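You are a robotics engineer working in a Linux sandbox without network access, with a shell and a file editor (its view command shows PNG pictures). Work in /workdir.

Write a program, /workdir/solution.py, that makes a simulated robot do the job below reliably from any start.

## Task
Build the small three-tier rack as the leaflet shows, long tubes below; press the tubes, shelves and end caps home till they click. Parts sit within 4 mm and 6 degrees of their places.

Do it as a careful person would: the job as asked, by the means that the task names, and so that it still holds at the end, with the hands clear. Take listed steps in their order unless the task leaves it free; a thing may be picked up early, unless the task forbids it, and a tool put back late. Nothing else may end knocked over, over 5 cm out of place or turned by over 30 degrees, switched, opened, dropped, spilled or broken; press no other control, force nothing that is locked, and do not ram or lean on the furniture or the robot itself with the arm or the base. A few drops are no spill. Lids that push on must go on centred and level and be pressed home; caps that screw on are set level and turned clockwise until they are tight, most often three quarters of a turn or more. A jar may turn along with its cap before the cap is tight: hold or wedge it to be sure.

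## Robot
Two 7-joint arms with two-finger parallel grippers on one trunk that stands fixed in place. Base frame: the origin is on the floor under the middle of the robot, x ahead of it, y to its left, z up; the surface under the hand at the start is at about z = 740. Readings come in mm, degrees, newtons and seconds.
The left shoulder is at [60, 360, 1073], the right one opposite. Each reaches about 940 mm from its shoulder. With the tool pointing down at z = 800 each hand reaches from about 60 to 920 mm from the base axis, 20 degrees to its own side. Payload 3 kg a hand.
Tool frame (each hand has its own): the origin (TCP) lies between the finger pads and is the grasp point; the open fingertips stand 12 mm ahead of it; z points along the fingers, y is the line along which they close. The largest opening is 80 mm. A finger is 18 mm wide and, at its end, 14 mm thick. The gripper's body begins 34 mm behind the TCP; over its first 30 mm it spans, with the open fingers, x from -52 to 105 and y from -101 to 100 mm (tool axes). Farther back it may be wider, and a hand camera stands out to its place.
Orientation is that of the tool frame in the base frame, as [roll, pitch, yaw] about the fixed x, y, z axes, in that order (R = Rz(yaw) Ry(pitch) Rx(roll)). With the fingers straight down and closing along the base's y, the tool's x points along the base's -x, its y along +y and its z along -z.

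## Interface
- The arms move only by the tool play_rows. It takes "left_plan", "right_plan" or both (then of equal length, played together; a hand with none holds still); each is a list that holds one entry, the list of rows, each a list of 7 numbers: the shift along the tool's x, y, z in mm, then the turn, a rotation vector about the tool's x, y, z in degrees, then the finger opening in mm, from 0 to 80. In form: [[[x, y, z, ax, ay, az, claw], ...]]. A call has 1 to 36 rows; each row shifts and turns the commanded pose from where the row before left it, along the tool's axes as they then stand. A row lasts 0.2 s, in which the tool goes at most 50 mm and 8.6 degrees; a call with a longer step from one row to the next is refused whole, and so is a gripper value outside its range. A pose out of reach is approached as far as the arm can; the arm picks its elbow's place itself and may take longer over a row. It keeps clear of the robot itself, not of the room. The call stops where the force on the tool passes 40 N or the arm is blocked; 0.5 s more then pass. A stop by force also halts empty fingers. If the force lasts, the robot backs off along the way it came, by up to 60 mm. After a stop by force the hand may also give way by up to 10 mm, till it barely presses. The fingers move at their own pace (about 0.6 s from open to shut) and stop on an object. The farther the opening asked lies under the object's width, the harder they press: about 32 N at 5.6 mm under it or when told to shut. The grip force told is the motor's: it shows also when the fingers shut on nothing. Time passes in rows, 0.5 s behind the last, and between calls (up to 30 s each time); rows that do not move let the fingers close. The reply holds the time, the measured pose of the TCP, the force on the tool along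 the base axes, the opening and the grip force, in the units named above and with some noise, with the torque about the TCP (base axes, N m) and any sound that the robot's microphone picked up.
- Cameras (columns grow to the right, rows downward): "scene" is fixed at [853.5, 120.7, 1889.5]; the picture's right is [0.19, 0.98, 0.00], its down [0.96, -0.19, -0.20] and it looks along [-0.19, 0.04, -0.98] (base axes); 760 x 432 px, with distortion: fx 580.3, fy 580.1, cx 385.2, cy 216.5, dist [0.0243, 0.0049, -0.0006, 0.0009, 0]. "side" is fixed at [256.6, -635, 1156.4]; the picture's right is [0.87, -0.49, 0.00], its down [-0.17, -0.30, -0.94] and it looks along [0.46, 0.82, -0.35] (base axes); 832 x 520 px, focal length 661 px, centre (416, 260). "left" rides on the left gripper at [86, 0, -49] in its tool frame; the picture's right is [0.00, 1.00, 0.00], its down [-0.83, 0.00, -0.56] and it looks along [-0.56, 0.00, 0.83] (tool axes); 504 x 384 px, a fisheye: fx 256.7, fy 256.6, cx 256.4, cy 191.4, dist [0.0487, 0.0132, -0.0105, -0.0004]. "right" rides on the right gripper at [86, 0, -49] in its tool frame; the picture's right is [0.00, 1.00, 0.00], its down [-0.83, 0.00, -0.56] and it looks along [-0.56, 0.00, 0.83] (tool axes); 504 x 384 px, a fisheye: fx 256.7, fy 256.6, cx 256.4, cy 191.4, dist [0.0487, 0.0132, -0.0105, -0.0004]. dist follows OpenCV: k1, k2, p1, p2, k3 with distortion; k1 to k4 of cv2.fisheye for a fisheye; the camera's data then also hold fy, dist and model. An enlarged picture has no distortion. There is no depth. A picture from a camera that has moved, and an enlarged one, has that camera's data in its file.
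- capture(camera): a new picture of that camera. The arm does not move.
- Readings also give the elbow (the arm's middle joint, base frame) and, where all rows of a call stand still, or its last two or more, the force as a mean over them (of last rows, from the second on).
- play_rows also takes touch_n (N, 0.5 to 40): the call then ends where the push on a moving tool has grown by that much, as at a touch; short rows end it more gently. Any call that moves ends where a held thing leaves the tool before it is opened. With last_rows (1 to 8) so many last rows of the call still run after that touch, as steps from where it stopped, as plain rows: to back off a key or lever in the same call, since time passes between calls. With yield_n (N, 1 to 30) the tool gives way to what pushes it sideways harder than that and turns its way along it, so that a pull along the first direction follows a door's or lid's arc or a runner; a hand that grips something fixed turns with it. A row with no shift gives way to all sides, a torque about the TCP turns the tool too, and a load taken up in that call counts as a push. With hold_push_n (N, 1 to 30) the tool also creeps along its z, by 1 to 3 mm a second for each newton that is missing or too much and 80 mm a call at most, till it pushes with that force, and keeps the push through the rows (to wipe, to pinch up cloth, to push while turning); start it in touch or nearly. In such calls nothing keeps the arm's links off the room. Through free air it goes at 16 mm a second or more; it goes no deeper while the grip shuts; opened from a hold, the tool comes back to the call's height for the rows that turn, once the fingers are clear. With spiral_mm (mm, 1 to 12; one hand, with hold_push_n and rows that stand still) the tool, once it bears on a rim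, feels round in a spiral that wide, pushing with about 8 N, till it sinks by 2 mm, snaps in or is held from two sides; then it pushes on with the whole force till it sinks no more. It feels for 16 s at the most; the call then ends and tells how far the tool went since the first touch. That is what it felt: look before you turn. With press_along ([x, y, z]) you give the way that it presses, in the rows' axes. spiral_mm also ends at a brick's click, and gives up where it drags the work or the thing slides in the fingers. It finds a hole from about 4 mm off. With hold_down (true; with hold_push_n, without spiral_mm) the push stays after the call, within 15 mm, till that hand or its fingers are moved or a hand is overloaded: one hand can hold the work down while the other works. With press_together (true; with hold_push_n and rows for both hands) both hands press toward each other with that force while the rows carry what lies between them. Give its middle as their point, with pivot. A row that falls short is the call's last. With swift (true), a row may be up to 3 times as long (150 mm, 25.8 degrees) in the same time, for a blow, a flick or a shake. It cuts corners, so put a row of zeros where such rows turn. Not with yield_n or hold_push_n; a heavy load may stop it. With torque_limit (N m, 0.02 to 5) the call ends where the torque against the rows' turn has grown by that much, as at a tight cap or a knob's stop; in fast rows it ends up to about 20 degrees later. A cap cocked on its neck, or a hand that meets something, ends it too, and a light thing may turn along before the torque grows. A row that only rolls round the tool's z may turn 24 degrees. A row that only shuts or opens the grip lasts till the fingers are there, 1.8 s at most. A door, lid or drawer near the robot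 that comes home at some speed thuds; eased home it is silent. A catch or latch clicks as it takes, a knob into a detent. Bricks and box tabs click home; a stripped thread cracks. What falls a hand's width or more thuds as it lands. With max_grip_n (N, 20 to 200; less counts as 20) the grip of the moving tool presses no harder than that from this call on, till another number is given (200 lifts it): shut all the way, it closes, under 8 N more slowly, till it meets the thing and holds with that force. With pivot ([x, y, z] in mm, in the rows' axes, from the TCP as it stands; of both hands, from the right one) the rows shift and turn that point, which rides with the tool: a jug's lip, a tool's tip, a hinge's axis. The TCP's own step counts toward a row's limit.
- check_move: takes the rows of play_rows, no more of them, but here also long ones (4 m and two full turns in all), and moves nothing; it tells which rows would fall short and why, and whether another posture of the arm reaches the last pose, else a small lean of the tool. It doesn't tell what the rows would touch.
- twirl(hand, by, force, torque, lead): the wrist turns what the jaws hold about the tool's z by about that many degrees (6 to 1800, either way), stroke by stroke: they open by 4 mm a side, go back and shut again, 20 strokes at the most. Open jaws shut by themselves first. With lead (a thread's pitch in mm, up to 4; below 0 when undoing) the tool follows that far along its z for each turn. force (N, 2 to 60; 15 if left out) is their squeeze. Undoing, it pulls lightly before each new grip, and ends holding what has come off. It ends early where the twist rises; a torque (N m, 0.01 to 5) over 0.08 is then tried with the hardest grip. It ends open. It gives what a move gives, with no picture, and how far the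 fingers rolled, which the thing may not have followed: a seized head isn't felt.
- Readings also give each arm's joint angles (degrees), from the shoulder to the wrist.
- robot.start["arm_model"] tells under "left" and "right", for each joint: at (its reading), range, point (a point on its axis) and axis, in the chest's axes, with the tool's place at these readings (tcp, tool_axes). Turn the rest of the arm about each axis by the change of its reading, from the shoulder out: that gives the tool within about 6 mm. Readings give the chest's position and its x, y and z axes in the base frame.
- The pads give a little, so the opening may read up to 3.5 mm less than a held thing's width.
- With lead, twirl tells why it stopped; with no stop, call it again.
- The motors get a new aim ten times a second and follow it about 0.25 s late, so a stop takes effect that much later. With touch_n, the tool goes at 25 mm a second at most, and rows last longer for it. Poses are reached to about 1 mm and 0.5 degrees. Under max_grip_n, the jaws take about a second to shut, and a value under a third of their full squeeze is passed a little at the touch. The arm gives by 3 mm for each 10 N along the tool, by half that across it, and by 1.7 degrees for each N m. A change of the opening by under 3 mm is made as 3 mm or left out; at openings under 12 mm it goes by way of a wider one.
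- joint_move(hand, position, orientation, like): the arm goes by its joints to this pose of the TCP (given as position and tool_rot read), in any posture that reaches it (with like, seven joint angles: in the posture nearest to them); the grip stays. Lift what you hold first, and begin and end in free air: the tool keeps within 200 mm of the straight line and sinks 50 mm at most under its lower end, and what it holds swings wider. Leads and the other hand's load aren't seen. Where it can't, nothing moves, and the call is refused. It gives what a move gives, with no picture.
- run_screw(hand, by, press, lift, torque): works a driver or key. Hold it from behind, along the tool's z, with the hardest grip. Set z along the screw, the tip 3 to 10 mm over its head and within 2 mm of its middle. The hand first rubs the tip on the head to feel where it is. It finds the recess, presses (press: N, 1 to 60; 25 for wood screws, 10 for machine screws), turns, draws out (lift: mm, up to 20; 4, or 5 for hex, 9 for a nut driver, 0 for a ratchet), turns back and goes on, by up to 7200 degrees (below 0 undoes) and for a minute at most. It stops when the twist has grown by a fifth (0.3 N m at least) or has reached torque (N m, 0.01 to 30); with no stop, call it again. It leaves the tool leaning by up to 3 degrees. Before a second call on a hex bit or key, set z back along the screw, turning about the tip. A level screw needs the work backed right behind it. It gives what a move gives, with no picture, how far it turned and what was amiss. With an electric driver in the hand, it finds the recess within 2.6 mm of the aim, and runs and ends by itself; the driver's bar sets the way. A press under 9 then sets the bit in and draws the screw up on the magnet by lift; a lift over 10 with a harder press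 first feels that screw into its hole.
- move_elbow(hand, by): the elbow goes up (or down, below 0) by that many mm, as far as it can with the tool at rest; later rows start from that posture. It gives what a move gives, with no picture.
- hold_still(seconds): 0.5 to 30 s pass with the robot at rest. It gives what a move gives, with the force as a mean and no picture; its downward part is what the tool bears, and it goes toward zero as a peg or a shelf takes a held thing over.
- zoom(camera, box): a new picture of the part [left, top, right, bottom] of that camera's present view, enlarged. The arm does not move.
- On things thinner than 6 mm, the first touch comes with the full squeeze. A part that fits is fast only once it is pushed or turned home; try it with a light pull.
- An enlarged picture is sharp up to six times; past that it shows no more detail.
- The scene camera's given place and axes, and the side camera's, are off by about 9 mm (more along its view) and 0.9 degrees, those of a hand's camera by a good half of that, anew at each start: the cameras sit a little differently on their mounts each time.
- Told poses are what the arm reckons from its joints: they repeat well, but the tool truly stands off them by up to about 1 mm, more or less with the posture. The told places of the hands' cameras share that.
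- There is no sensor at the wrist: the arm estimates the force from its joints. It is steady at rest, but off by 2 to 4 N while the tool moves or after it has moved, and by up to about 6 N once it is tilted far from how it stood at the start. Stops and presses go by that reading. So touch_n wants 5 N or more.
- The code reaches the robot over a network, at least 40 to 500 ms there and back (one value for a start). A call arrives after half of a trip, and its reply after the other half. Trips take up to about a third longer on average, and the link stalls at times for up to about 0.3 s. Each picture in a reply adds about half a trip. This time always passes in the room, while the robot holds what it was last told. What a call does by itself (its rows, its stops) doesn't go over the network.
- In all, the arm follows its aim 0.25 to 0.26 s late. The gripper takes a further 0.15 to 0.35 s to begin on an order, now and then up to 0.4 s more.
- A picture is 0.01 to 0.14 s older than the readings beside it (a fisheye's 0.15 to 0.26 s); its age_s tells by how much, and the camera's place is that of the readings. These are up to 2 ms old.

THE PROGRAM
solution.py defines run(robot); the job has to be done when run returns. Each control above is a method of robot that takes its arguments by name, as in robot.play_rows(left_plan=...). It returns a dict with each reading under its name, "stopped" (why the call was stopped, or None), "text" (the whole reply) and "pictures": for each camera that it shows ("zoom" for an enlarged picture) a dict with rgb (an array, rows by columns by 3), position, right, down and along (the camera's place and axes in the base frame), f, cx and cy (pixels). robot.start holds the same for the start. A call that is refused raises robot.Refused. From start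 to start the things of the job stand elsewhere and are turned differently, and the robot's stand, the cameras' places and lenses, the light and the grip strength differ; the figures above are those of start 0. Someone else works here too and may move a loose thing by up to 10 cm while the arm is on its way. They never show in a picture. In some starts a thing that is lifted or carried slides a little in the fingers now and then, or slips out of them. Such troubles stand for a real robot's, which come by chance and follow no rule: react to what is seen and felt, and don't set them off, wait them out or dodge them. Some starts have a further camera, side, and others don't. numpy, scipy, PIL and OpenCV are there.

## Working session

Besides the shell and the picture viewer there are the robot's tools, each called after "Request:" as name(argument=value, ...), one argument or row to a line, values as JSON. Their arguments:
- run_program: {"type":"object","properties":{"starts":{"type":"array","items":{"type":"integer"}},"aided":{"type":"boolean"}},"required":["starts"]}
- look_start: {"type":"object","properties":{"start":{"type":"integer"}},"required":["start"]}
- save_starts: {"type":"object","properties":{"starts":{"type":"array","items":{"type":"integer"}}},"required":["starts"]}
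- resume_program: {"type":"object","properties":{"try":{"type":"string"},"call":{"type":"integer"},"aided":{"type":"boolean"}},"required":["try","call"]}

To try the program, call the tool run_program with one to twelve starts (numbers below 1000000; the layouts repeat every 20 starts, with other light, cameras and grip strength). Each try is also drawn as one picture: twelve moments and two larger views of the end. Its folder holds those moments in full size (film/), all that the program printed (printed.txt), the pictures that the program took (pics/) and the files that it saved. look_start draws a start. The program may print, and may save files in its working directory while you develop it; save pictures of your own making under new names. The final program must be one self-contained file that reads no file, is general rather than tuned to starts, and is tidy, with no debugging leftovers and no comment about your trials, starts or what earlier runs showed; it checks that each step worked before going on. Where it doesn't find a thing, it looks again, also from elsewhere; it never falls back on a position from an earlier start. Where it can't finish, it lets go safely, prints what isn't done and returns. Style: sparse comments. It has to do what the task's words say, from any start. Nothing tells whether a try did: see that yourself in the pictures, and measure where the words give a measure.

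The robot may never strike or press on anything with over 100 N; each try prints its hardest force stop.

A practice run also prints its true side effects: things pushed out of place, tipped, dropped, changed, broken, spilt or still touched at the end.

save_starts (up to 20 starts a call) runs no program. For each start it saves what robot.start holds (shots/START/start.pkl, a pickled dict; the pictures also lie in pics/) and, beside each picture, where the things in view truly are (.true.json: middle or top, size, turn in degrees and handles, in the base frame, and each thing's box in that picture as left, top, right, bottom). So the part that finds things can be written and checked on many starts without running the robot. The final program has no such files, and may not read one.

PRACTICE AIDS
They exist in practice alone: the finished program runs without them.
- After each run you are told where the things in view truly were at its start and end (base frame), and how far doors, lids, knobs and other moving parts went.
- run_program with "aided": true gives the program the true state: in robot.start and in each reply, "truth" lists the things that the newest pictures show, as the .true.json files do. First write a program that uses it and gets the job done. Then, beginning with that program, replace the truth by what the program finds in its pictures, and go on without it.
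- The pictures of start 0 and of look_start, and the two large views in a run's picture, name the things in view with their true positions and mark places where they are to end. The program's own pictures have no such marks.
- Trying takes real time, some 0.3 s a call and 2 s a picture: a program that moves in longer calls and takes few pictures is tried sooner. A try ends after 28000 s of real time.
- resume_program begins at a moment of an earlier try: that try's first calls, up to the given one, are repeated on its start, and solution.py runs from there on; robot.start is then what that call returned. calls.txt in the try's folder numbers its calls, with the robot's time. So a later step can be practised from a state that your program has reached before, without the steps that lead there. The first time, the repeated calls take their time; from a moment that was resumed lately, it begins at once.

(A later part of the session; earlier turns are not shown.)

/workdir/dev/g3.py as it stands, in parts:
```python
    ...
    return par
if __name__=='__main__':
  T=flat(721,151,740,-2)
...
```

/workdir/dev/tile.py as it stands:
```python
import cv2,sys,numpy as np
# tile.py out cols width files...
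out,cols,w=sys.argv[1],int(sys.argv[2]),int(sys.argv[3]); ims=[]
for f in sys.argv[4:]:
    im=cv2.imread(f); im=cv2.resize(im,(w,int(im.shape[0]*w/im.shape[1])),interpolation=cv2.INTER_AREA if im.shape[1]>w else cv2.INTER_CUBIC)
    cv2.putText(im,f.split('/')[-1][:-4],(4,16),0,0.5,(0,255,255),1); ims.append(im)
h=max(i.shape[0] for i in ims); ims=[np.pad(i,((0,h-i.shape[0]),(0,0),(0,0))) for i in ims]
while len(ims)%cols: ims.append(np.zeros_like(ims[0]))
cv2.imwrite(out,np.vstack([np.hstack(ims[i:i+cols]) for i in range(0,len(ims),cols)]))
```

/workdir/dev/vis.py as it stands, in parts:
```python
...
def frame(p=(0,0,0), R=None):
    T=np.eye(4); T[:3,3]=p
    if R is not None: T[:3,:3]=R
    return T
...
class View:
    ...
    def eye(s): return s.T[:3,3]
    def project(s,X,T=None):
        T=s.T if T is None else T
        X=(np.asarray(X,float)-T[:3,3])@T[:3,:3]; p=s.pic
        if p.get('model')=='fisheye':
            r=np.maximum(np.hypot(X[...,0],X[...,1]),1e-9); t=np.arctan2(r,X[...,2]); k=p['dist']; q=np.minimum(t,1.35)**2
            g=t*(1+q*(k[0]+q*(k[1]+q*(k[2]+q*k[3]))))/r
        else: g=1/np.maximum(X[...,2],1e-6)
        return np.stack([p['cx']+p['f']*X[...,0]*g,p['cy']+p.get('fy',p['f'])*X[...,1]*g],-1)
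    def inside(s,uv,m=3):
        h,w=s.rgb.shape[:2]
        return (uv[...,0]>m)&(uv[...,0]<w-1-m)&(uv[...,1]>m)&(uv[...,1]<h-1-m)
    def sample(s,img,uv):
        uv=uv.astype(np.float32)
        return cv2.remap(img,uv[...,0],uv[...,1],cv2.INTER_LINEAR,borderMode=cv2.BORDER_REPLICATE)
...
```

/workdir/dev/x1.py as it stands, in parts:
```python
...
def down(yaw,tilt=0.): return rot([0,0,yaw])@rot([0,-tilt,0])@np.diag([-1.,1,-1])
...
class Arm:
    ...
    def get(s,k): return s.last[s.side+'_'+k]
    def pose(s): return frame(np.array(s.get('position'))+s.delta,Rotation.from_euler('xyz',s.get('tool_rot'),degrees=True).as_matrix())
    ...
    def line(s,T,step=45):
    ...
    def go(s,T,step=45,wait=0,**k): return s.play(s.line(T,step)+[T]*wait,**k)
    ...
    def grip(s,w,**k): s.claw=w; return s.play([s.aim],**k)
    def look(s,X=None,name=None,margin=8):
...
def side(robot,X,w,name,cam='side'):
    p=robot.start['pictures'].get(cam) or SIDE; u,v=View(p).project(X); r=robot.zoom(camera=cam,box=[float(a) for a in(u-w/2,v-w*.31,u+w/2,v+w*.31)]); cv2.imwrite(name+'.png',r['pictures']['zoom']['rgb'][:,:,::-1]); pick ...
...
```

```bash
cd /workdir; mkdir -p data; for s in $(seq 20 39); do cp runs/01[789]_start$s/survey.pkl data/s$s.pkl; done
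cat > dev/ortho.py <<'E'
import sys; sys.path.insert(0,'dev')
from vis import *; import pickle
def load(s):
    st,out=pickle.load(open(f'data/s{s}.pkl','rb')); return st,out
gx,gy=np.meshgrid(np.arange(1200,200,-3.),np.arange(850,-520,-3.),indexing='ij')
def ortho(v,z=740):
    X=np.dstack([gx,gy,gx*0+z]); uv=v.project(X); im=v.sample(v.rgb,uv); ok=v.inside(uv)&((X-v.eye)@v.T[:3,2]>0)
    return im,ok,uv
if __name__=='__main__':
    ims=[]
    for s in range(20,40):
        st,out=load(s); A=[];W=[]
        for o in out:
            v=View(o['pic']); im,ok,uv=ortho(v); ok&=(uv[...,1]<255)|((abs(uv[...,0]-256)>165)&(uv[...,1]<335))
            A.append(im); W.append(ok*(1/(np.linalg.norm(np.dstack([gx,gy])-v.eye[:2],axis=2)+50)))
        A=np.array(A); W=np.array(W); k=W.argmax(0); im=np.take_along_axis(A,k[None,...,None],0)[0]*(W.max(0)>0)[...,None]
        im=np.ascontiguousarray(im[:,:,::-1].astype(np.uint8)); cv2.putText(im,str(s),(4,20),0,.7,(0,255,255),2)
        for x in range(300,1200,100): cv2.line(im,(0,(1200-x)//3),(8,(1200-x)//3),(0,255,255),1+(x%500==0))
        for y in range(-500,900,100): cv2.line(im,((850-y)//3,326),((850-y)//3,334),(0,255,255),1+(y%500==0))
        ims.append(im)
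    cv2.imwrite('v/t1.png',np.vstack([np.hstack(ims[i:i+4]) for i in range(0,20,4)]))
E
python3 dev/ortho.py
```

```text
(no output)
```

View /workdir/v/t1.png

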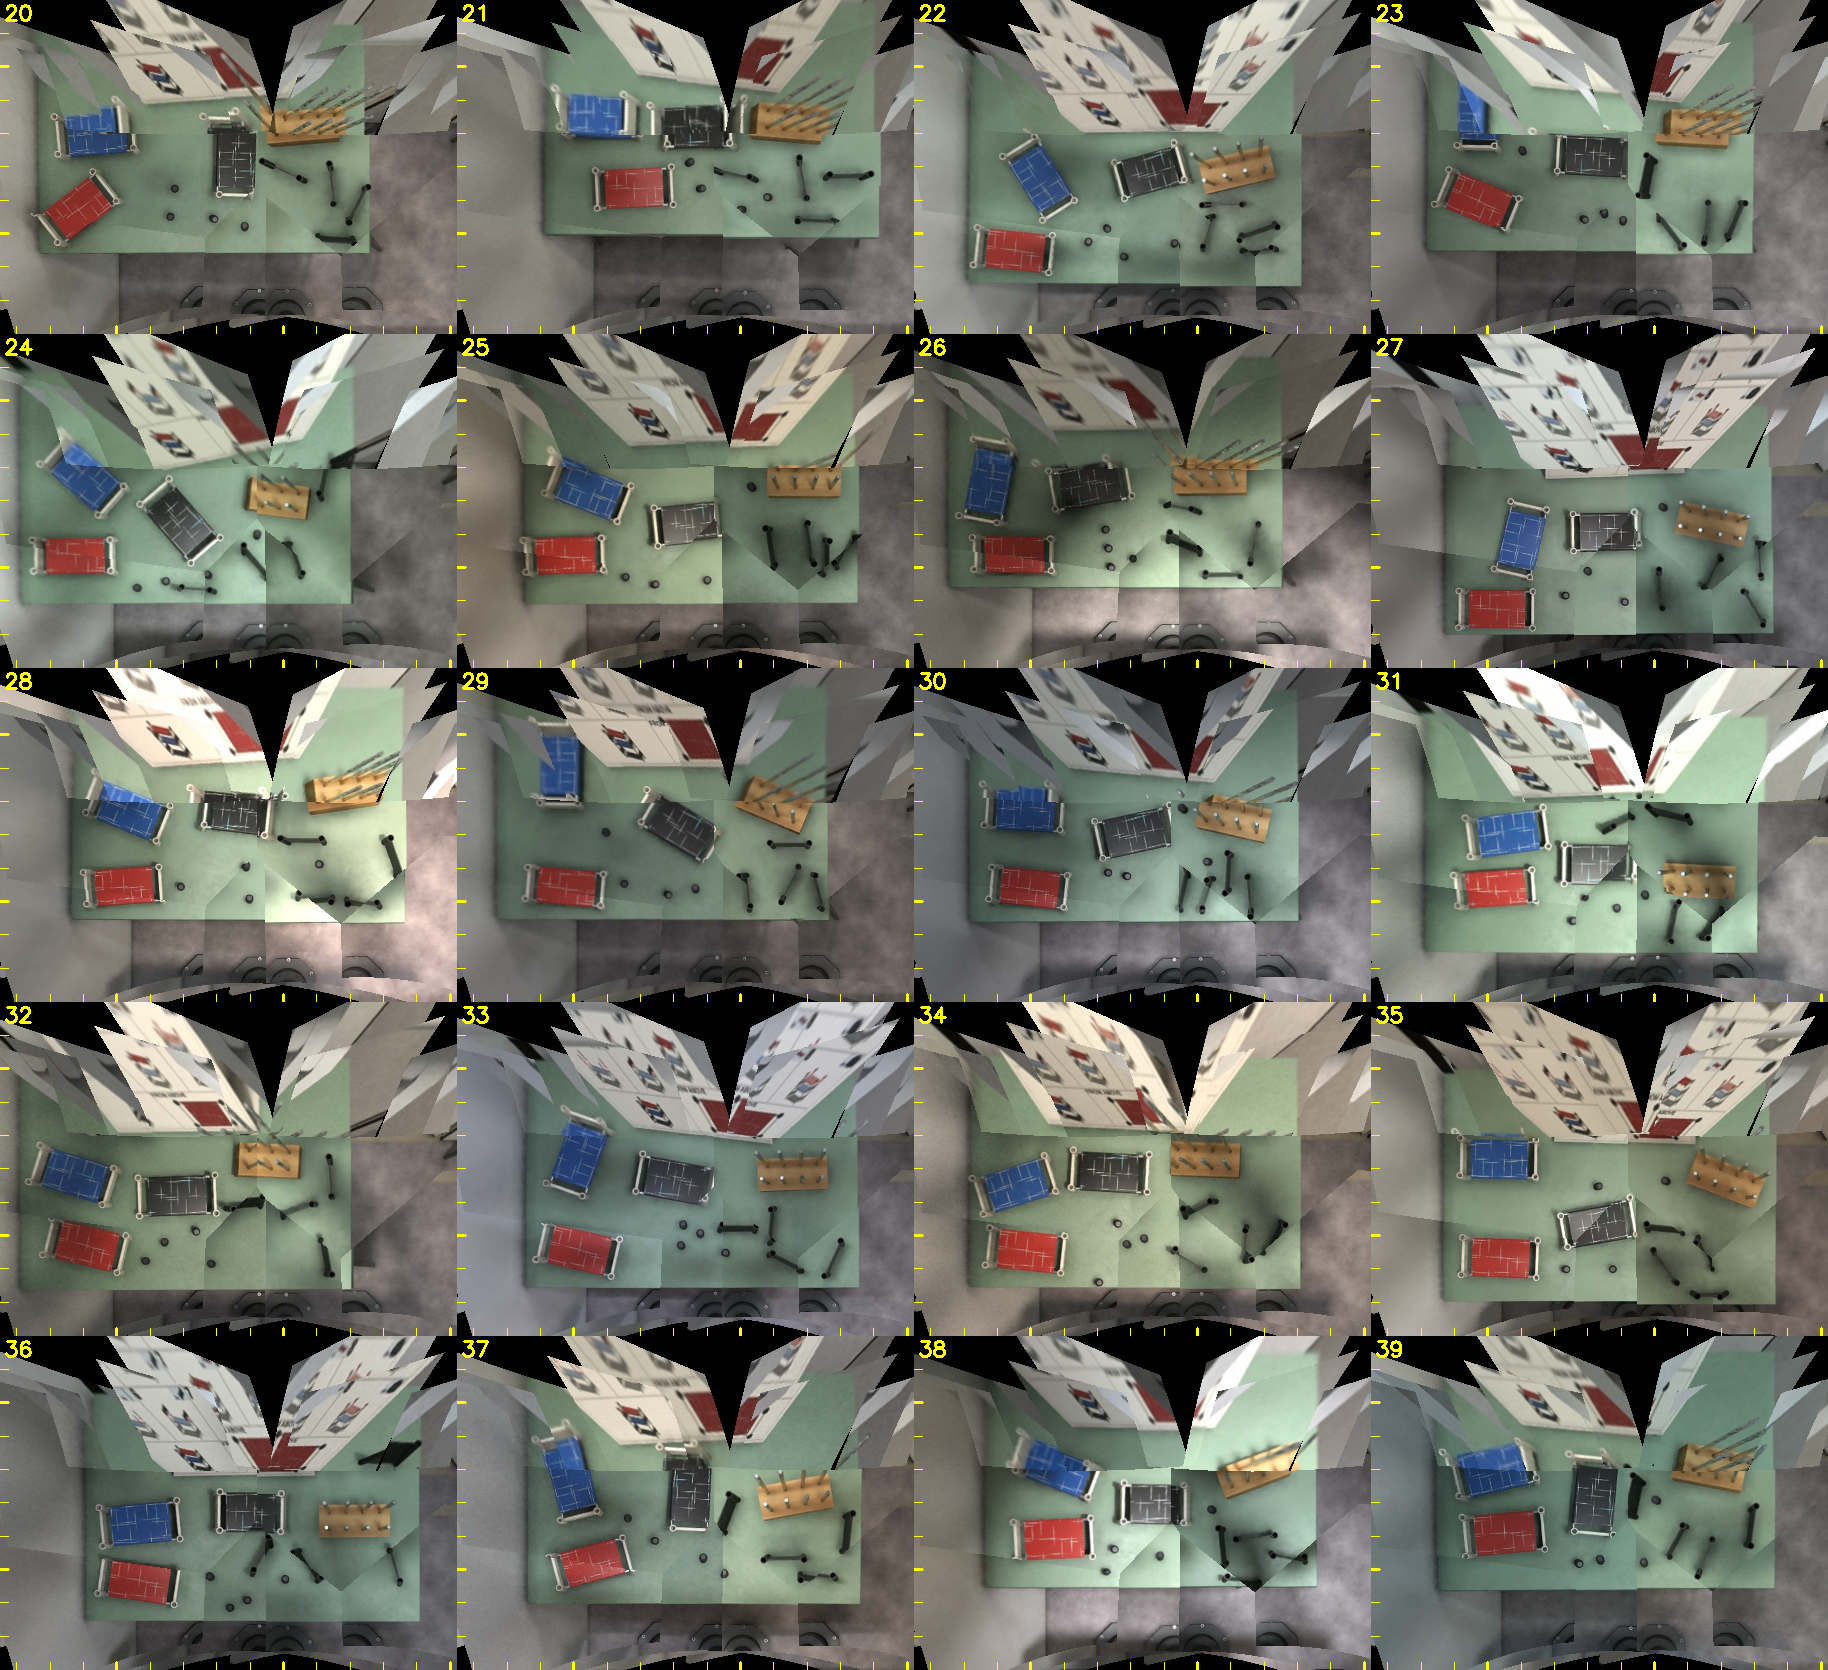

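```bash
cd /workdir; cat > dev/e12.py <<'E'
def run(robot):
    L,a=Arm(robot,'left'),Arm(robot,'right')
    a.go(frame((430,-430,1120),down(0)))
    def J(t): print(t,L.get('position'),L.get('joint angles'),L.get('elbow'),L.last['stopped'] or '',[k for k in L.last if ' ' in k and 'joint' not in k and 'chest' not in k])
    for p,y,t in [((541,70,900),9,0),((526,175,900),9,0),((430,440,1080),0,0),((422,356,830),0,0),((422,356,1000),0,0),((541,68,1010),9,0),((450,180,1130),0,0),((354,270,1100),0,0),((354,270,830),0,0),((394,270,790),0,0),((354,270,1080),0,0),((500,270,1050),0,0),((500,270,1050),90,0),((500,270,1050),90,20),((500,270,1050),-90,20),((500,270,1050),-180,-20),((450,270,850),-90,10),((400,270,850),-90,10),((500,270,1000),0,0)]:
        L.go(frame(p,down(y,t))); J(f'{p} {y} {t}')
    r=robot.move_elbow(hand='left',by=100); L.last=r; J('elbow')
    L.aim=L.pose()
    L.go(frame((560,200,1050),down(0,10)),wait=1); L.look(None,'leaf0'); L.go(frame((560,400,1050),down(0,10)),wait=1); L.look(None,'leaf1')
    side(robot,[800,200,850],700,'leafs')
    for w in (0,13,24,40,80):
        L.grip(w); L.go(L.aim,wait=1); L.look(None,f'f{w}')
    for y in (0,90,180):
        a.go(frame((400,-150,950),down(y-20)),wait=1); side(robot,[400,-150,1000],420,f'hand{y}')
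E
cat dev/vis.py dev/x1.py dev/st15.py dev/e12.py > solution.py
```

```text
(no output)
```

Request:
run_program(
  starts=[15],
  aided=true,
)

```text
start 15: the program crashed; ended at 49 s after 26 calls; force stops 0; side effects: none; picture: runs/020_start15/film.png
truly, at the start (base frame, mm): black rack shelf middle [526.0, 177.0, 759.0], turned 100.0 degrees; stiff side panel middle [329.0, -155.0, 766.0], turned -180.0 degrees; stiff side panel middle [407.0, -20.0, 766.0], turned 126.0 degrees; stiff side panel middle [448.0, -144.0, 766.0], turned 114.0 degrees; stiff side panel middle [511.0, -23.0, 766.0], turned -6.0 degrees; long rack tube middle [709.0, -143.0, 807.0], turned -111.0 degrees; long rack tube middle [692.0, -188.0, 807.0], turned -111.0 degrees; long rack tube middle [675.0, -233.0, 807.0], turned -111.0 degrees; long rack tube middle [658.0, -278.0, 807.0], turned -111.0 degrees; blue rack shelf middle [724.0, 464.0, 759.0], turned 89.0 degrees; short rack tube middle [665.0, -126.0, 790.0], turned -111.0 degrees; short rack tube middle [647.0, -171.0, 790.0], turned -111.0 degrees; short rack tube middle [630.0, -216.0, 790.0], turned -111.0 degrees; short rack tube middle [613.0, -260.0, 790.0], turned -111.0 degrees; red rack shelf middle [428.0, 462.0, 759.0], turned -92.0 degrees; end cap middle [394.0, 270.0, 750.0], turned -19.0 degrees
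truly, at the end (base frame, mm): black rack shelf middle [526.0, 177.0, 759.0], turned 100.0 degrees; stiff side panel middle [329.0, -155.0, 766.0], turned -180.0 degrees; stiff side panel middle [407.0, -20.0, 766.0], turned 126.0 degrees; stiff side panel middle [448.0, -144.0, 766.0], turned 114.0 degrees; stiff side panel middle [511.0, -23.0, 766.0], turned -6.0 degrees; long rack tube middle [709.0, -143.0, 807.0], turned -111.0 degrees; long rack tube middle [692.0, -188.0, 807.0], turned -111.0 degrees; long rack tube middle [675.0, -233.0, 807.0], turned -111.0 degrees; long rack tube middle [658.0, -278.0, 807.0], turned -111.0 degrees; blue rack shelf middle [724.0, 464.0, 759.0], turned 89.0 degrees; short rack tube middle [665.0, -126.0, 790.0], turned -111.0 degrees; short rack tube middle [647.0, -171.0, 790.0], turned -111.0 degrees; short rack tube middle [630.0, -216.0, 790.0], turned -111.0 degrees; short rack tube middle [613.0, -260.0, 790.0], turned -111.0 degrees; red rack shelf middle [485.0, 433.0, 759.0], turned -93.0 degrees; end cap middle [394.0, 270.0, 750.0], turned -19.0 degrees
) 0 0 [353.4, 269.3, 830.4] [11.6, -4.8, 6.2, 172.4, 2.0, 12.5, 16.0] [112.0, 340.0, 1395.0]  []
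(394, 270, 790) 0 0 [393.6, 270.0, 790.1] [10.2, 9.9, 3.4, 164.0, -6.0, 6.4, 19.6] [192.2, 330.9, 1369.9]  []
(354, 270, 1080) 0 0 [354.7, 270.6, 1079.3] [12.1, -45.7, 4.4, 157.5, 3.3, 68.0, 14.0] [-105.9, 389.0, 1353.0]  []
(500, 270, 1050) 0 0 [499.8, 270.0, 1048.9] [8.8, -15.3, 2.6, 138.8, 0.8, 56.7, 11.1] [55.9, 356.8, 1400.0]  []
(500, 270, 1050) 90 0 [500.0, 270.4, 1049.5] [-2.0, -15.7, 12.9, 138.7, 4.4, 56.9, 98.1] [53.0, 340.8, 1399.1]  []
(500, 270, 1050) 90 20 [500.0, 270.0, 1050.2] [-4.1, -12.9, 21.6, 135.3, -16.2, 63.6, 114.7] [66.0, 330.0, 1397.9]  []
(500, 270, 1050) -90 20 [500.1, 270.1, 1049.6] [50.3, -22.5, -43.3, 141.7, 5.9, 52.0, -85.1] [62.0, 447.0, 1388.0]  []
(500, 270, 1050) -180 -20 [499.8, 269.7, 1049.9] [53.1, -30.6, -41.3, 150.8, -39.7, 39.3, -139.1] [38.9, 479.2, 1377.0]  []
(450, 270, 850) -90 10 [449.7, 269.9, 849.3] [56.4, 3.8, -41.9, 155.6, 34.2, 22.6, -106.9] [150.9, 321.9, 1384.0]  []
(400, 270, 850) -90 10 [399.4, 269.6, 850.5] [55.2, -5.3, -41.2, 165.5, 21.8, 17.2, -96.6] [122.8, 364.0, 1392.8]  []
(500, 270, 1000) 0 0 [500.5, 270.3, 1000.0] [29.2, -11.8, -17.6, 142.6, -4.6, 48.8, 15.1] [83.1, 375.9, 1398.0]  []
elbow [500.5, 270.3, 999.6] [29.2, -11.8, -17.6, 142.7, -4.7, 48.7, 14.9] [83.1, 375.9, 1398.0]  ['left hand out of reach, approached as far as the arm can']
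Traceback (most recent call last):
  File "solution.py", line 274, in run
    side(robot,[800,200,850],700,'leafs')
    ~~~~^^^^^^^^^^^^^^^^^^^^^^^^^^^^^^^^^
  File "solution.py", line 230, in side
    p=robot.start['pictures'].get(cam) or SIDE; u,v=View(p).project(X); r=robot.zoom(camera=cam,box=[float(a) for a in(u-w/2,v-w*.31,u+w/2,v+w*.31)]); cv2.imwrite(name+'.png',r['pictures']['zoom']['rgb'][:,:,::-1]); pickle.dump(r,open(name+'.pkl','wb')); return r
                                                                          ~~~~~~~~~~^^^^^^^^^^^^^^^^^^^^^^^^^^^^^^^^^^^^^^^^^^^^^^^^^^^^^^^^^^^^^^^^^
Refused: 859.0532752138841 is not a number from 0 to 832
```

```bash
cd /workdir/runs/020_start15; python3 ../../dev/tile.py ../../v/t1.png 3 600 leaf0.png leaf1.png leafs.png hand0.png hand90.png hand180.png; head -12 printed.txt | cut -c1-200
```

```text
(541, 70, 900) 9 0 [541.2, 70.0, 899.6] [19.7, 16.7, 11.4, 124.6, -5.2, 39.2, 43.9] [212.9, 288.2, 1353.0]  []
(526, 175, 900) 9 0 [525.6, 175.2, 900.5] [12.5, 7.9, 9.0, 137.2, -1.7, 34.8, 31.7] [179.1, 320.9, 1375.0]  []
(430, 440, 1080) 0 0 [430.0, 439.9, 1079.8] [-1.9, -30.9, -9.4, 147.4, -5.4, 63.2, -7.6] [-32.9, 369.9, 1385.9]  []
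(422, 356, 830) 0 0 [421.5, 356.0, 830.2] [4.5, 2.0, -3.8, 162.8, -0.1, 15.2, 0.8] [154.0, 357.9, 1385.9]  []
(422, 356, 1000) 0 0 [422.0, 356.2, 999.8] [3.8, -27.7, -3.2, 157.8, -2.1, 49.6, 2.3] [-14.1, 369.0, 1391.0]  []
(541, 68, 1010) 9 0 [541.3, 67.6, 1009.5] [15.8, 6.8, 16.0, 119.7, -2.6, 54.1, 42.3] [166.1, 307.0, 1377.1]  []
(450, 180, 1130) 0 0 [450.0, 180.3, 1128.9] [13.3, -23.4, 10.1, 133.9, 4.3, 69.1, 21.1] [7.2, 358.0, 1394.8]  []
(354, 270, 1100) 0 0 [353.9, 270.5, 1098.5] [13.2, -46.4, 3.2, 155.1, 2.5, 71.1, 14.7] [-109.0, 394.9, 1350.0]  []
(354, 270, 830) 0 0 [353.4, 269.3, 830.4] [11.6, -4.8, 6.2, 172.4, 2.0, 12.5, 16.0] [112.0, 340.0, 1395.0]  []
(394, 270, 790) 0 0 [393.6, 270.0, 790.1] [10.2, 9.9, 3.4, 164.0, -6.0, 6.4, 19.6] [192.2, 330.9, 1369.9]  []
(354, 270, 1080) 0 0 [354.7, 270.6, 1079.3] [12.1, -45.7, 4.4, 157.5, 3.3, 68.0, 14.0] [-105.9, 389.0, 1353.0]  []
(500, 270, 1050) 0 0 [499.8, 270.0, 1048.9] [8.8, -15.3, 2.6, 138.8, 0.8, 56.7, 11.1] [55.9, 356.8, 1400.0]  [][ WARN:0@0.027] global loadsave.cpp:275 findDecoder imread_('leafs.png'): can't open/read file: check file path/integrity
Traceback (most recent call last):
  File "/workdir/runs/020_start15/../../dev/tile.py", line 5, in <module>
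    im=cv2.imread(f); im=cv2.resize(im,(w,int(im.shape[0]*w/im.shape[1])),interpolation=cv2.INTER_AREA if im.shape[1]>w else cv2.INTER_CUBIC)
                                              ^^^^^^^^
AttributeError: 'NoneType' object has no attribute 'shape'
```

View /workdir/v/t1.png

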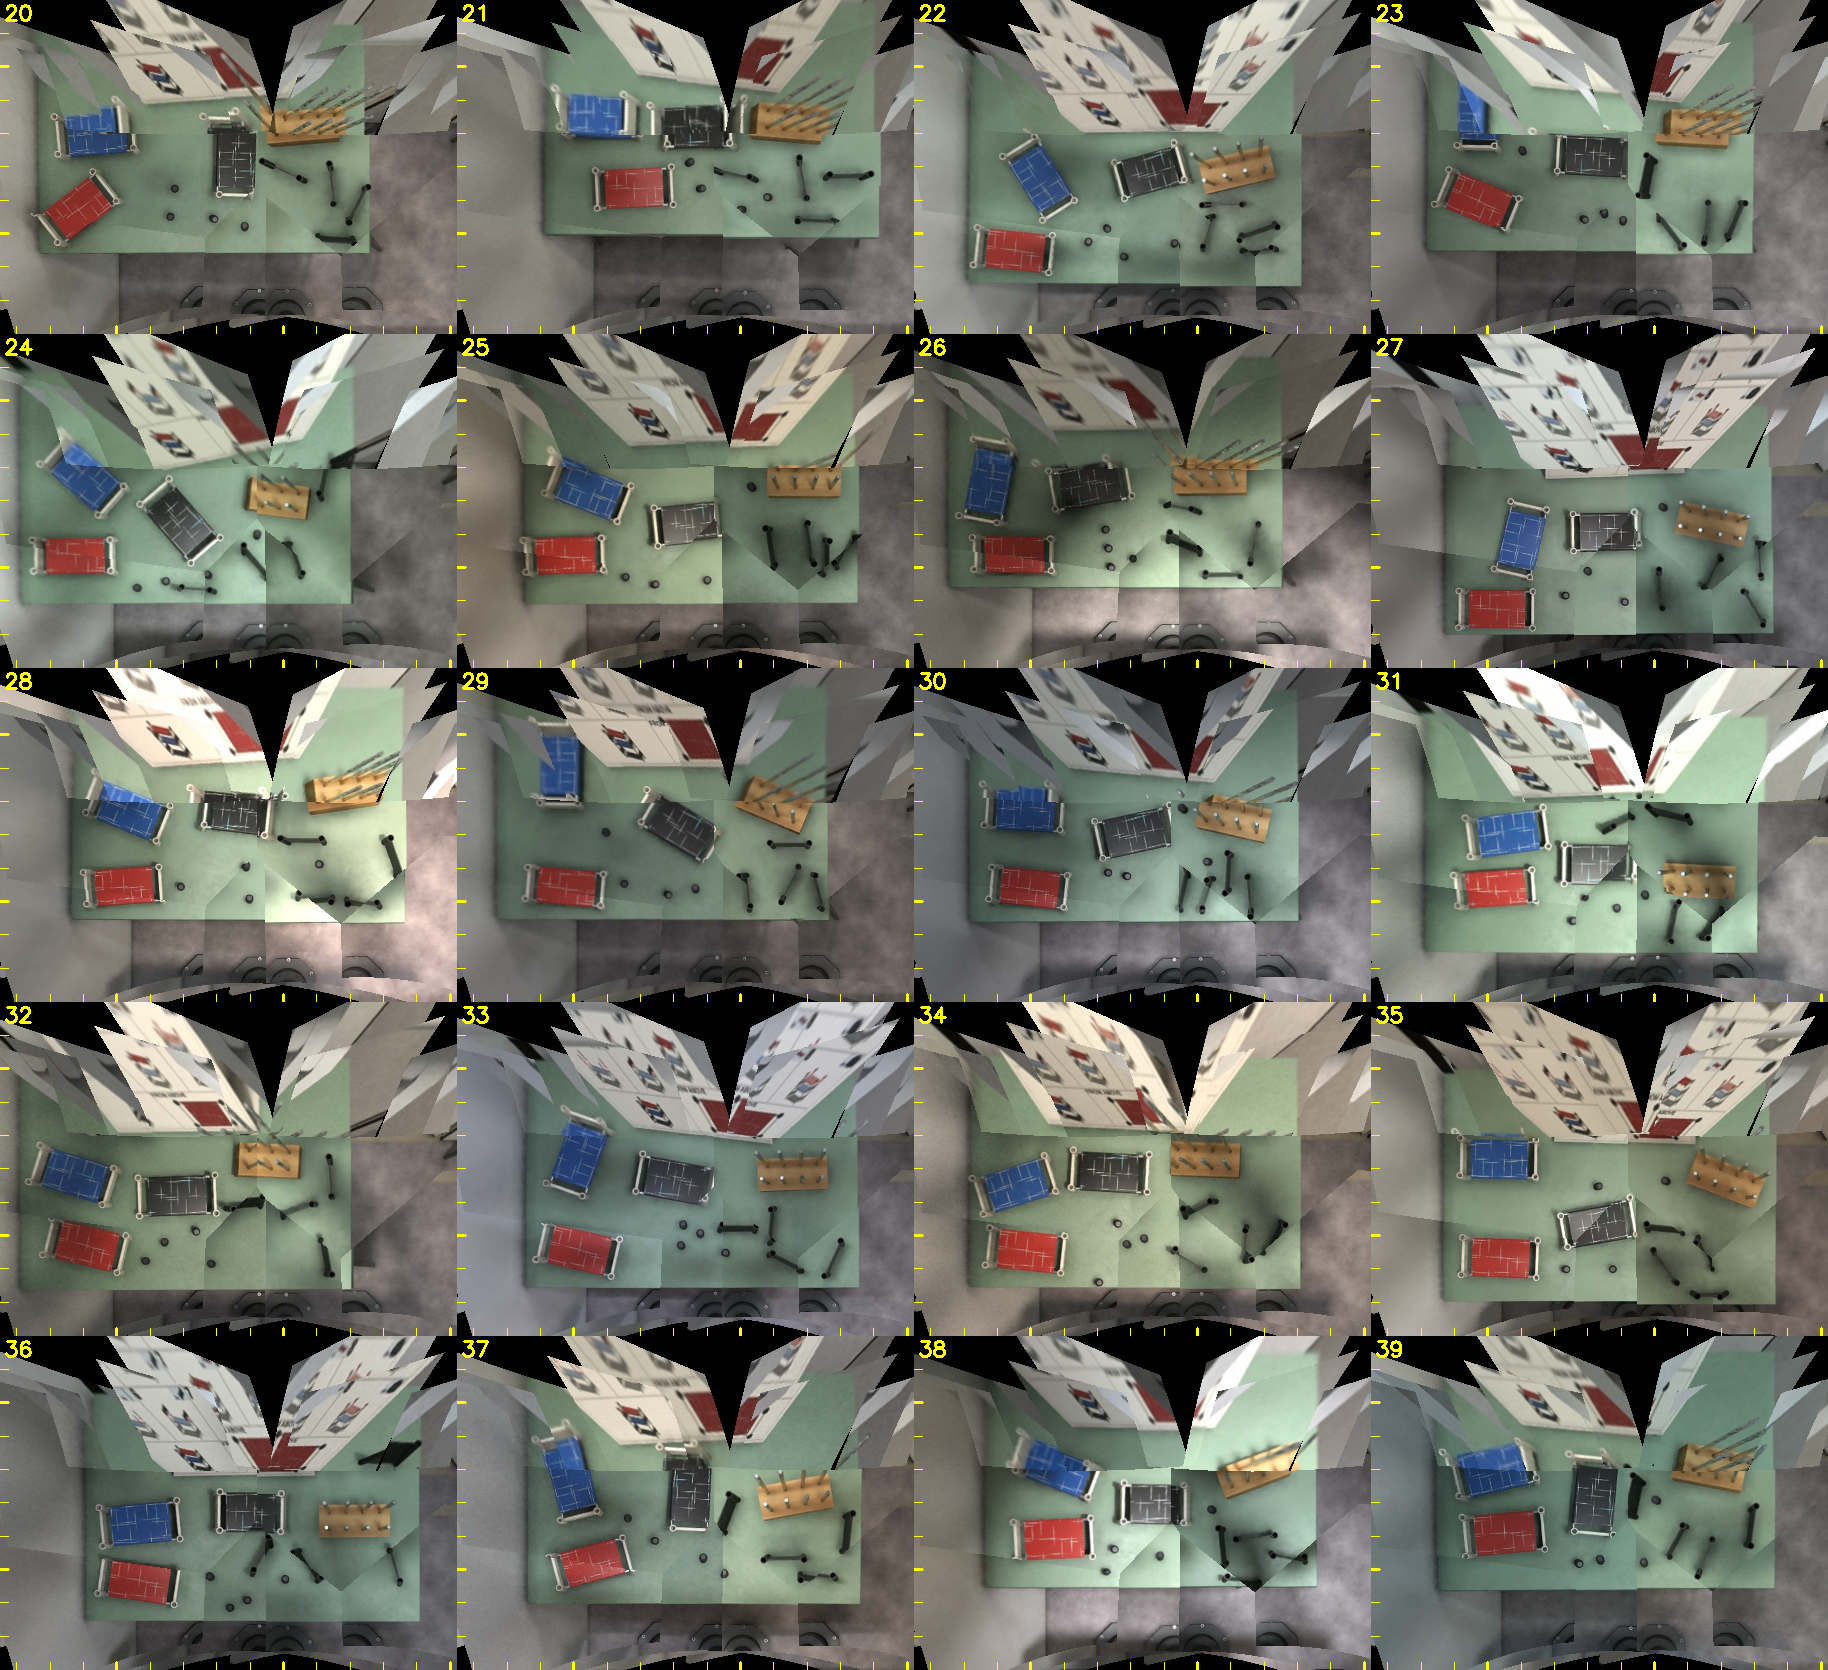

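```bash
cd /workdir; ls; ls dev; wc -l dev/*.py; cat dev/vis.py
```

```text
data
dev
pics
runs
shots
solution.py
start0
v
base.py
e1.py
e10.py
e11.py
e12.py
e2.py
e3.py
e4.py
e5.py
e6.py
e7.py
e8.py
e9.py
g1.py
g2.py
g3.py
lay.py
mont.py
ortho.py
st15.py
tile.py
vis.py
x1.py
   43 dev/base.py
   25 dev/e1.py
   26 dev/e10.py
   15 dev/e11.py
   14 dev/e12.py
   25 dev/e2.py
   15 dev/e3.py
   22 dev/e4.py
   13 dev/e5.py
   32 dev/e6.py
   17 dev/e7.py
   23 dev/e8.py
   22 dev/e9.py
   37 dev/g1.py
   33 dev/g2.py
   36 dev/g3.py
   14 dev/lay.py
    9 dev/mont.py
   21 dev/ortho.py
    2 dev/st15.py
    9 dev/tile.py
  119 dev/vis.py
  143 dev/x1.py
  715 total
import numpy as np, cv2
from scipy.spatial.transform import Rotation
np.set_printoptions(precision=2, suppress=True, linewidth=160)

def rot(v): return Rotation.from_rotvec(v, degrees=True).as_matrix()
def rotvec(R): return Rotation.from_matrix(R).as_rotvec(degrees=True)
def frame(p=(0,0,0), R=None):
    T=np.eye(4); T[:3,3]=p
    if R is not None: T[:3,:3]=R
    return T
def flat(x,y,z,yaw): return frame((x,y,z),rot([0,0,yaw]))
def twist(d): return frame(d[:3],rot(d[3:]))
inv=np.linalg.inv
def apply(T,X): return np.asarray(X,float)@T[:3,:3].T+T[:3,3]
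def unit(v): return v/np.maximum(np.linalg.norm(v,axis=-1,keepdims=True),1e-9)

class Round:
    def __init__(s,T,h,r0,r1=None,rims=(0,1),bore=None):
        s.T,s.h,s.r0,s.r1,s.rims,s.bore=T,h,r0,r0 if r1 is None else r1,rims,bore
    def edges(s,eye,step):
        P,D=[],[]
        rings=[((0,s.r0),(s.h,s.r1))[k] for k in s.rims]
        for z,r in rings+([(s.h,s.bore)] if s.bore else []):
            a=np.linspace(0,2*np.pi,int(2*np.pi*r/step*1.5)+6,endpoint=False)
            P.append(np.c_[r*np.cos(a),r*np.sin(a),a*0+z]); D.append(np.c_[-np.sin(a),np.cos(a),a*0])
        e=apply(inv(s.T),eye)
        c=(s.r0+(s.r1-s.r0)*e[2]/s.h)/max(np.hypot(e[0],e[1]),1e-6)
        if abs(c)<1:
            t=(np.arange(int(s.h/step)+1)+.5)/(int(s.h/step)+1)
            for a in np.arctan2(e[1],e[0])+np.arccos(c)*np.array([-1,1]):
                u=np.array([np.cos(a),np.sin(a),0]); d=(s.r1-s.r0)*u+[0,0,s.h]
                P.append(s.r0*u+t[:,None]*d); D.append(np.tile(unit(d),(len(t),1)))
        if not P: return np.zeros((0,3)),np.zeros((0,3))
        return apply(s.T,np.vstack(P)),np.vstack(D)@s.T[:3,:3].T
    def hides(s,P,eye,grow):
        Ti=inv(s.T); P=apply(Ti,P); d=apply(Ti,eye)-P
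        dz=np.where(abs(d[:,2])<1e-9,1e-9,d[:,2])
        a,b=(-grow-P[:,2])/dz,(s.h+grow-P[:,2])/dz
        lo,hi=np.maximum(np.minimum(a,b),0),np.minimum(np.maximum(a,b),1)
        near=-(P[:,:2]*d[:,:2]).sum(1)/np.maximum((d[:,:2]**2).sum(1),1e-9)
        hit=np.zeros(len(P),bool)
        for t in (lo,hi,np.clip(near,lo,hi)):
            Q=P+t[:,None]*d
            hit|=np.hypot(Q[:,0],Q[:,1])<s.r0+(s.r1-s.r0)*Q[:,2]/s.h+grow
        return hit&(lo<hi)

class Box:
    def __init__(s,lo,hi,axes=(0,1,2)):
        s.lo,s.hi,s.axes=np.minimum(lo,hi).astype(float),np.maximum(lo,hi).astype(float),axes
    def edges(s,eye,step):
        P,D=[np.zeros((0,3))],[np.zeros((0,3))]
        for k in s.axes:
            n=int((s.hi[k]-s.lo[k])/step/2)+1
            for a in (s.lo,s.hi):
                for b in (s.lo,s.hi):
                    Q=np.zeros((n,3)); Q[:,k]=s.lo[k]+(np.arange(n)+.5)/n*(s.hi[k]-s.lo[k])
                    Q[:,k-1]=a[k-1]; Q[:,k-2]=b[k-2]
                    P.append(Q); D.append(np.tile(np.eye(3)[k],(n,1)))
        return np.vstack(P),np.vstack(D)
    def hides(s,P,eye,grow):
        d=eye-P; d=np.where(abs(d)<1e-9,1e-9,d)
        a,b=(s.lo-grow-P)/d,(s.hi+grow-P)/d
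        return np.maximum(np.minimum(a,b).max(1),0)<np.minimum(np.maximum(a,b).min(1),1)

def hidden(model,T,P,eye,grow):
    Ti=inv(T); P,eye=apply(Ti,P),apply(Ti,eye)
    hit=np.zeros(len(P),bool)
    for b in model: hit|=b.hides(P,eye,grow)
    return hit

class View:
    def __init__(s,pic,T=None):
        s.pic=pic; s.rgb=pic['rgb']
        if T is None:
            T=frame(pic['position'],Rotation.from_matrix(np.c_[pic['right'],pic['down'],pic['along']]).as_matrix())
        s.T=s.told=T; s.blockers=[]
        s.img=cv2.GaussianBlur(s.rgb.astype(np.float32),(0,0),0.9)
    @property
    def eye(s): return s.T[:3,3]
    def project(s,X,T=None):
        T=s.T if T is None else T
        X=(np.asarray(X,float)-T[:3,3])@T[:3,:3]; p=s.pic
        if p.get('model')=='fisheye':
            r=np.maximum(np.hypot(X[...,0],X[...,1]),1e-9); t=np.arctan2(r,X[...,2]); k=p['dist']; q=np.minimum(t,1.35)**2
            g=t*(1+q*(k[0]+q*(k[1]+q*(k[2]+q*k[3]))))/r
        else: g=1/np.maximum(X[...,2],1e-6)
        return np.stack([p['cx']+p['f']*X[...,0]*g,p['cy']+p.get('fy',p['f'])*X[...,1]*g],-1)
    def inside(s,uv,m=3):
        h,w=s.rgb.shape[:2]
        return (uv[...,0]>m)&(uv[...,0]<w-1-m)&(uv[...,1]>m)&(uv[...,1]<h-1-m)
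    def sample(s,img,uv):
        uv=uv.astype(np.float32)
        return cv2.remap(img,uv[...,0],uv[...,1],cv2.INTER_LINEAR,borderMode=cv2.BORDER_REPLICATE)
    def outline(s,model,T,step=2.0):
        eye=apply(inv(T),s.eye)
        P,D=map(np.vstack,zip(*[b.edges(eye,step) for b in model]))
        keep=s.inside(s.project(apply(T,P))); P,D=P[keep],D[keep]
        X=apply(T,P); keep=~hidden(model,T,X,s.eye,-0.12)
        for m,Tm in s.blockers: keep&=~hidden(m,Tm,X,s.eye,1.0)
        return P[keep],D[keep]
    def normals(s,X,D):
        uv=s.project(X); t=unit(s.project(X+.2*D)-uv)
        return uv,t[:,::-1]*[1,-1]
    def seek(s,uv,n,reach):
        o=np.arange(-reach-1,reach+1.01,.5); t=n[:,::-1]*[1,-1]
        prof=sum(s.sample(s.img,uv[:,None]+o[:,None]*n[:,None]+k*t[:,None]) for k in(-1.2,0,1.2))/3
        g=np.linalg.norm(prof[:,2:]-prof[:,:-2],axis=2); o=o[1:-1]
        a,b,c=g[:,:-2],g[:,1:-1],g[:,2:]
        merit=np.where((b>=a)&(b>c),b/(b+8)*np.exp(-.5*(o[1:-1]/reach)**2),0)
        j=merit.argmax(1); i=np.arange(len(j)); a,b,c=a[i,j],b[i,j],c[i,j]
        off=o[1:-1][j]+.25*(a-c)/np.minimum(a-2*b+c,-1e-6)
        w=np.where(merit[i,j]>0,b**2/(b**2+16),0)
        return np.where(w>0,off,0),w

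def draw(v,model,T,z=2,im=None):
    P,D=v.outline(model,T); uv=v.project(apply(T,P))
    if im is None: im=cv2.resize(v.rgb[:,:,::-1],None,fx=z,fy=z,interpolation=cv2.INTER_CUBIC)
    for u in (uv+.5)*z-.5: cv2.circle(im,(int(u[0]*16),int(u[1]*16)),16,(0,0,255),-1,cv2.LINE_AA,4)
    return im
```

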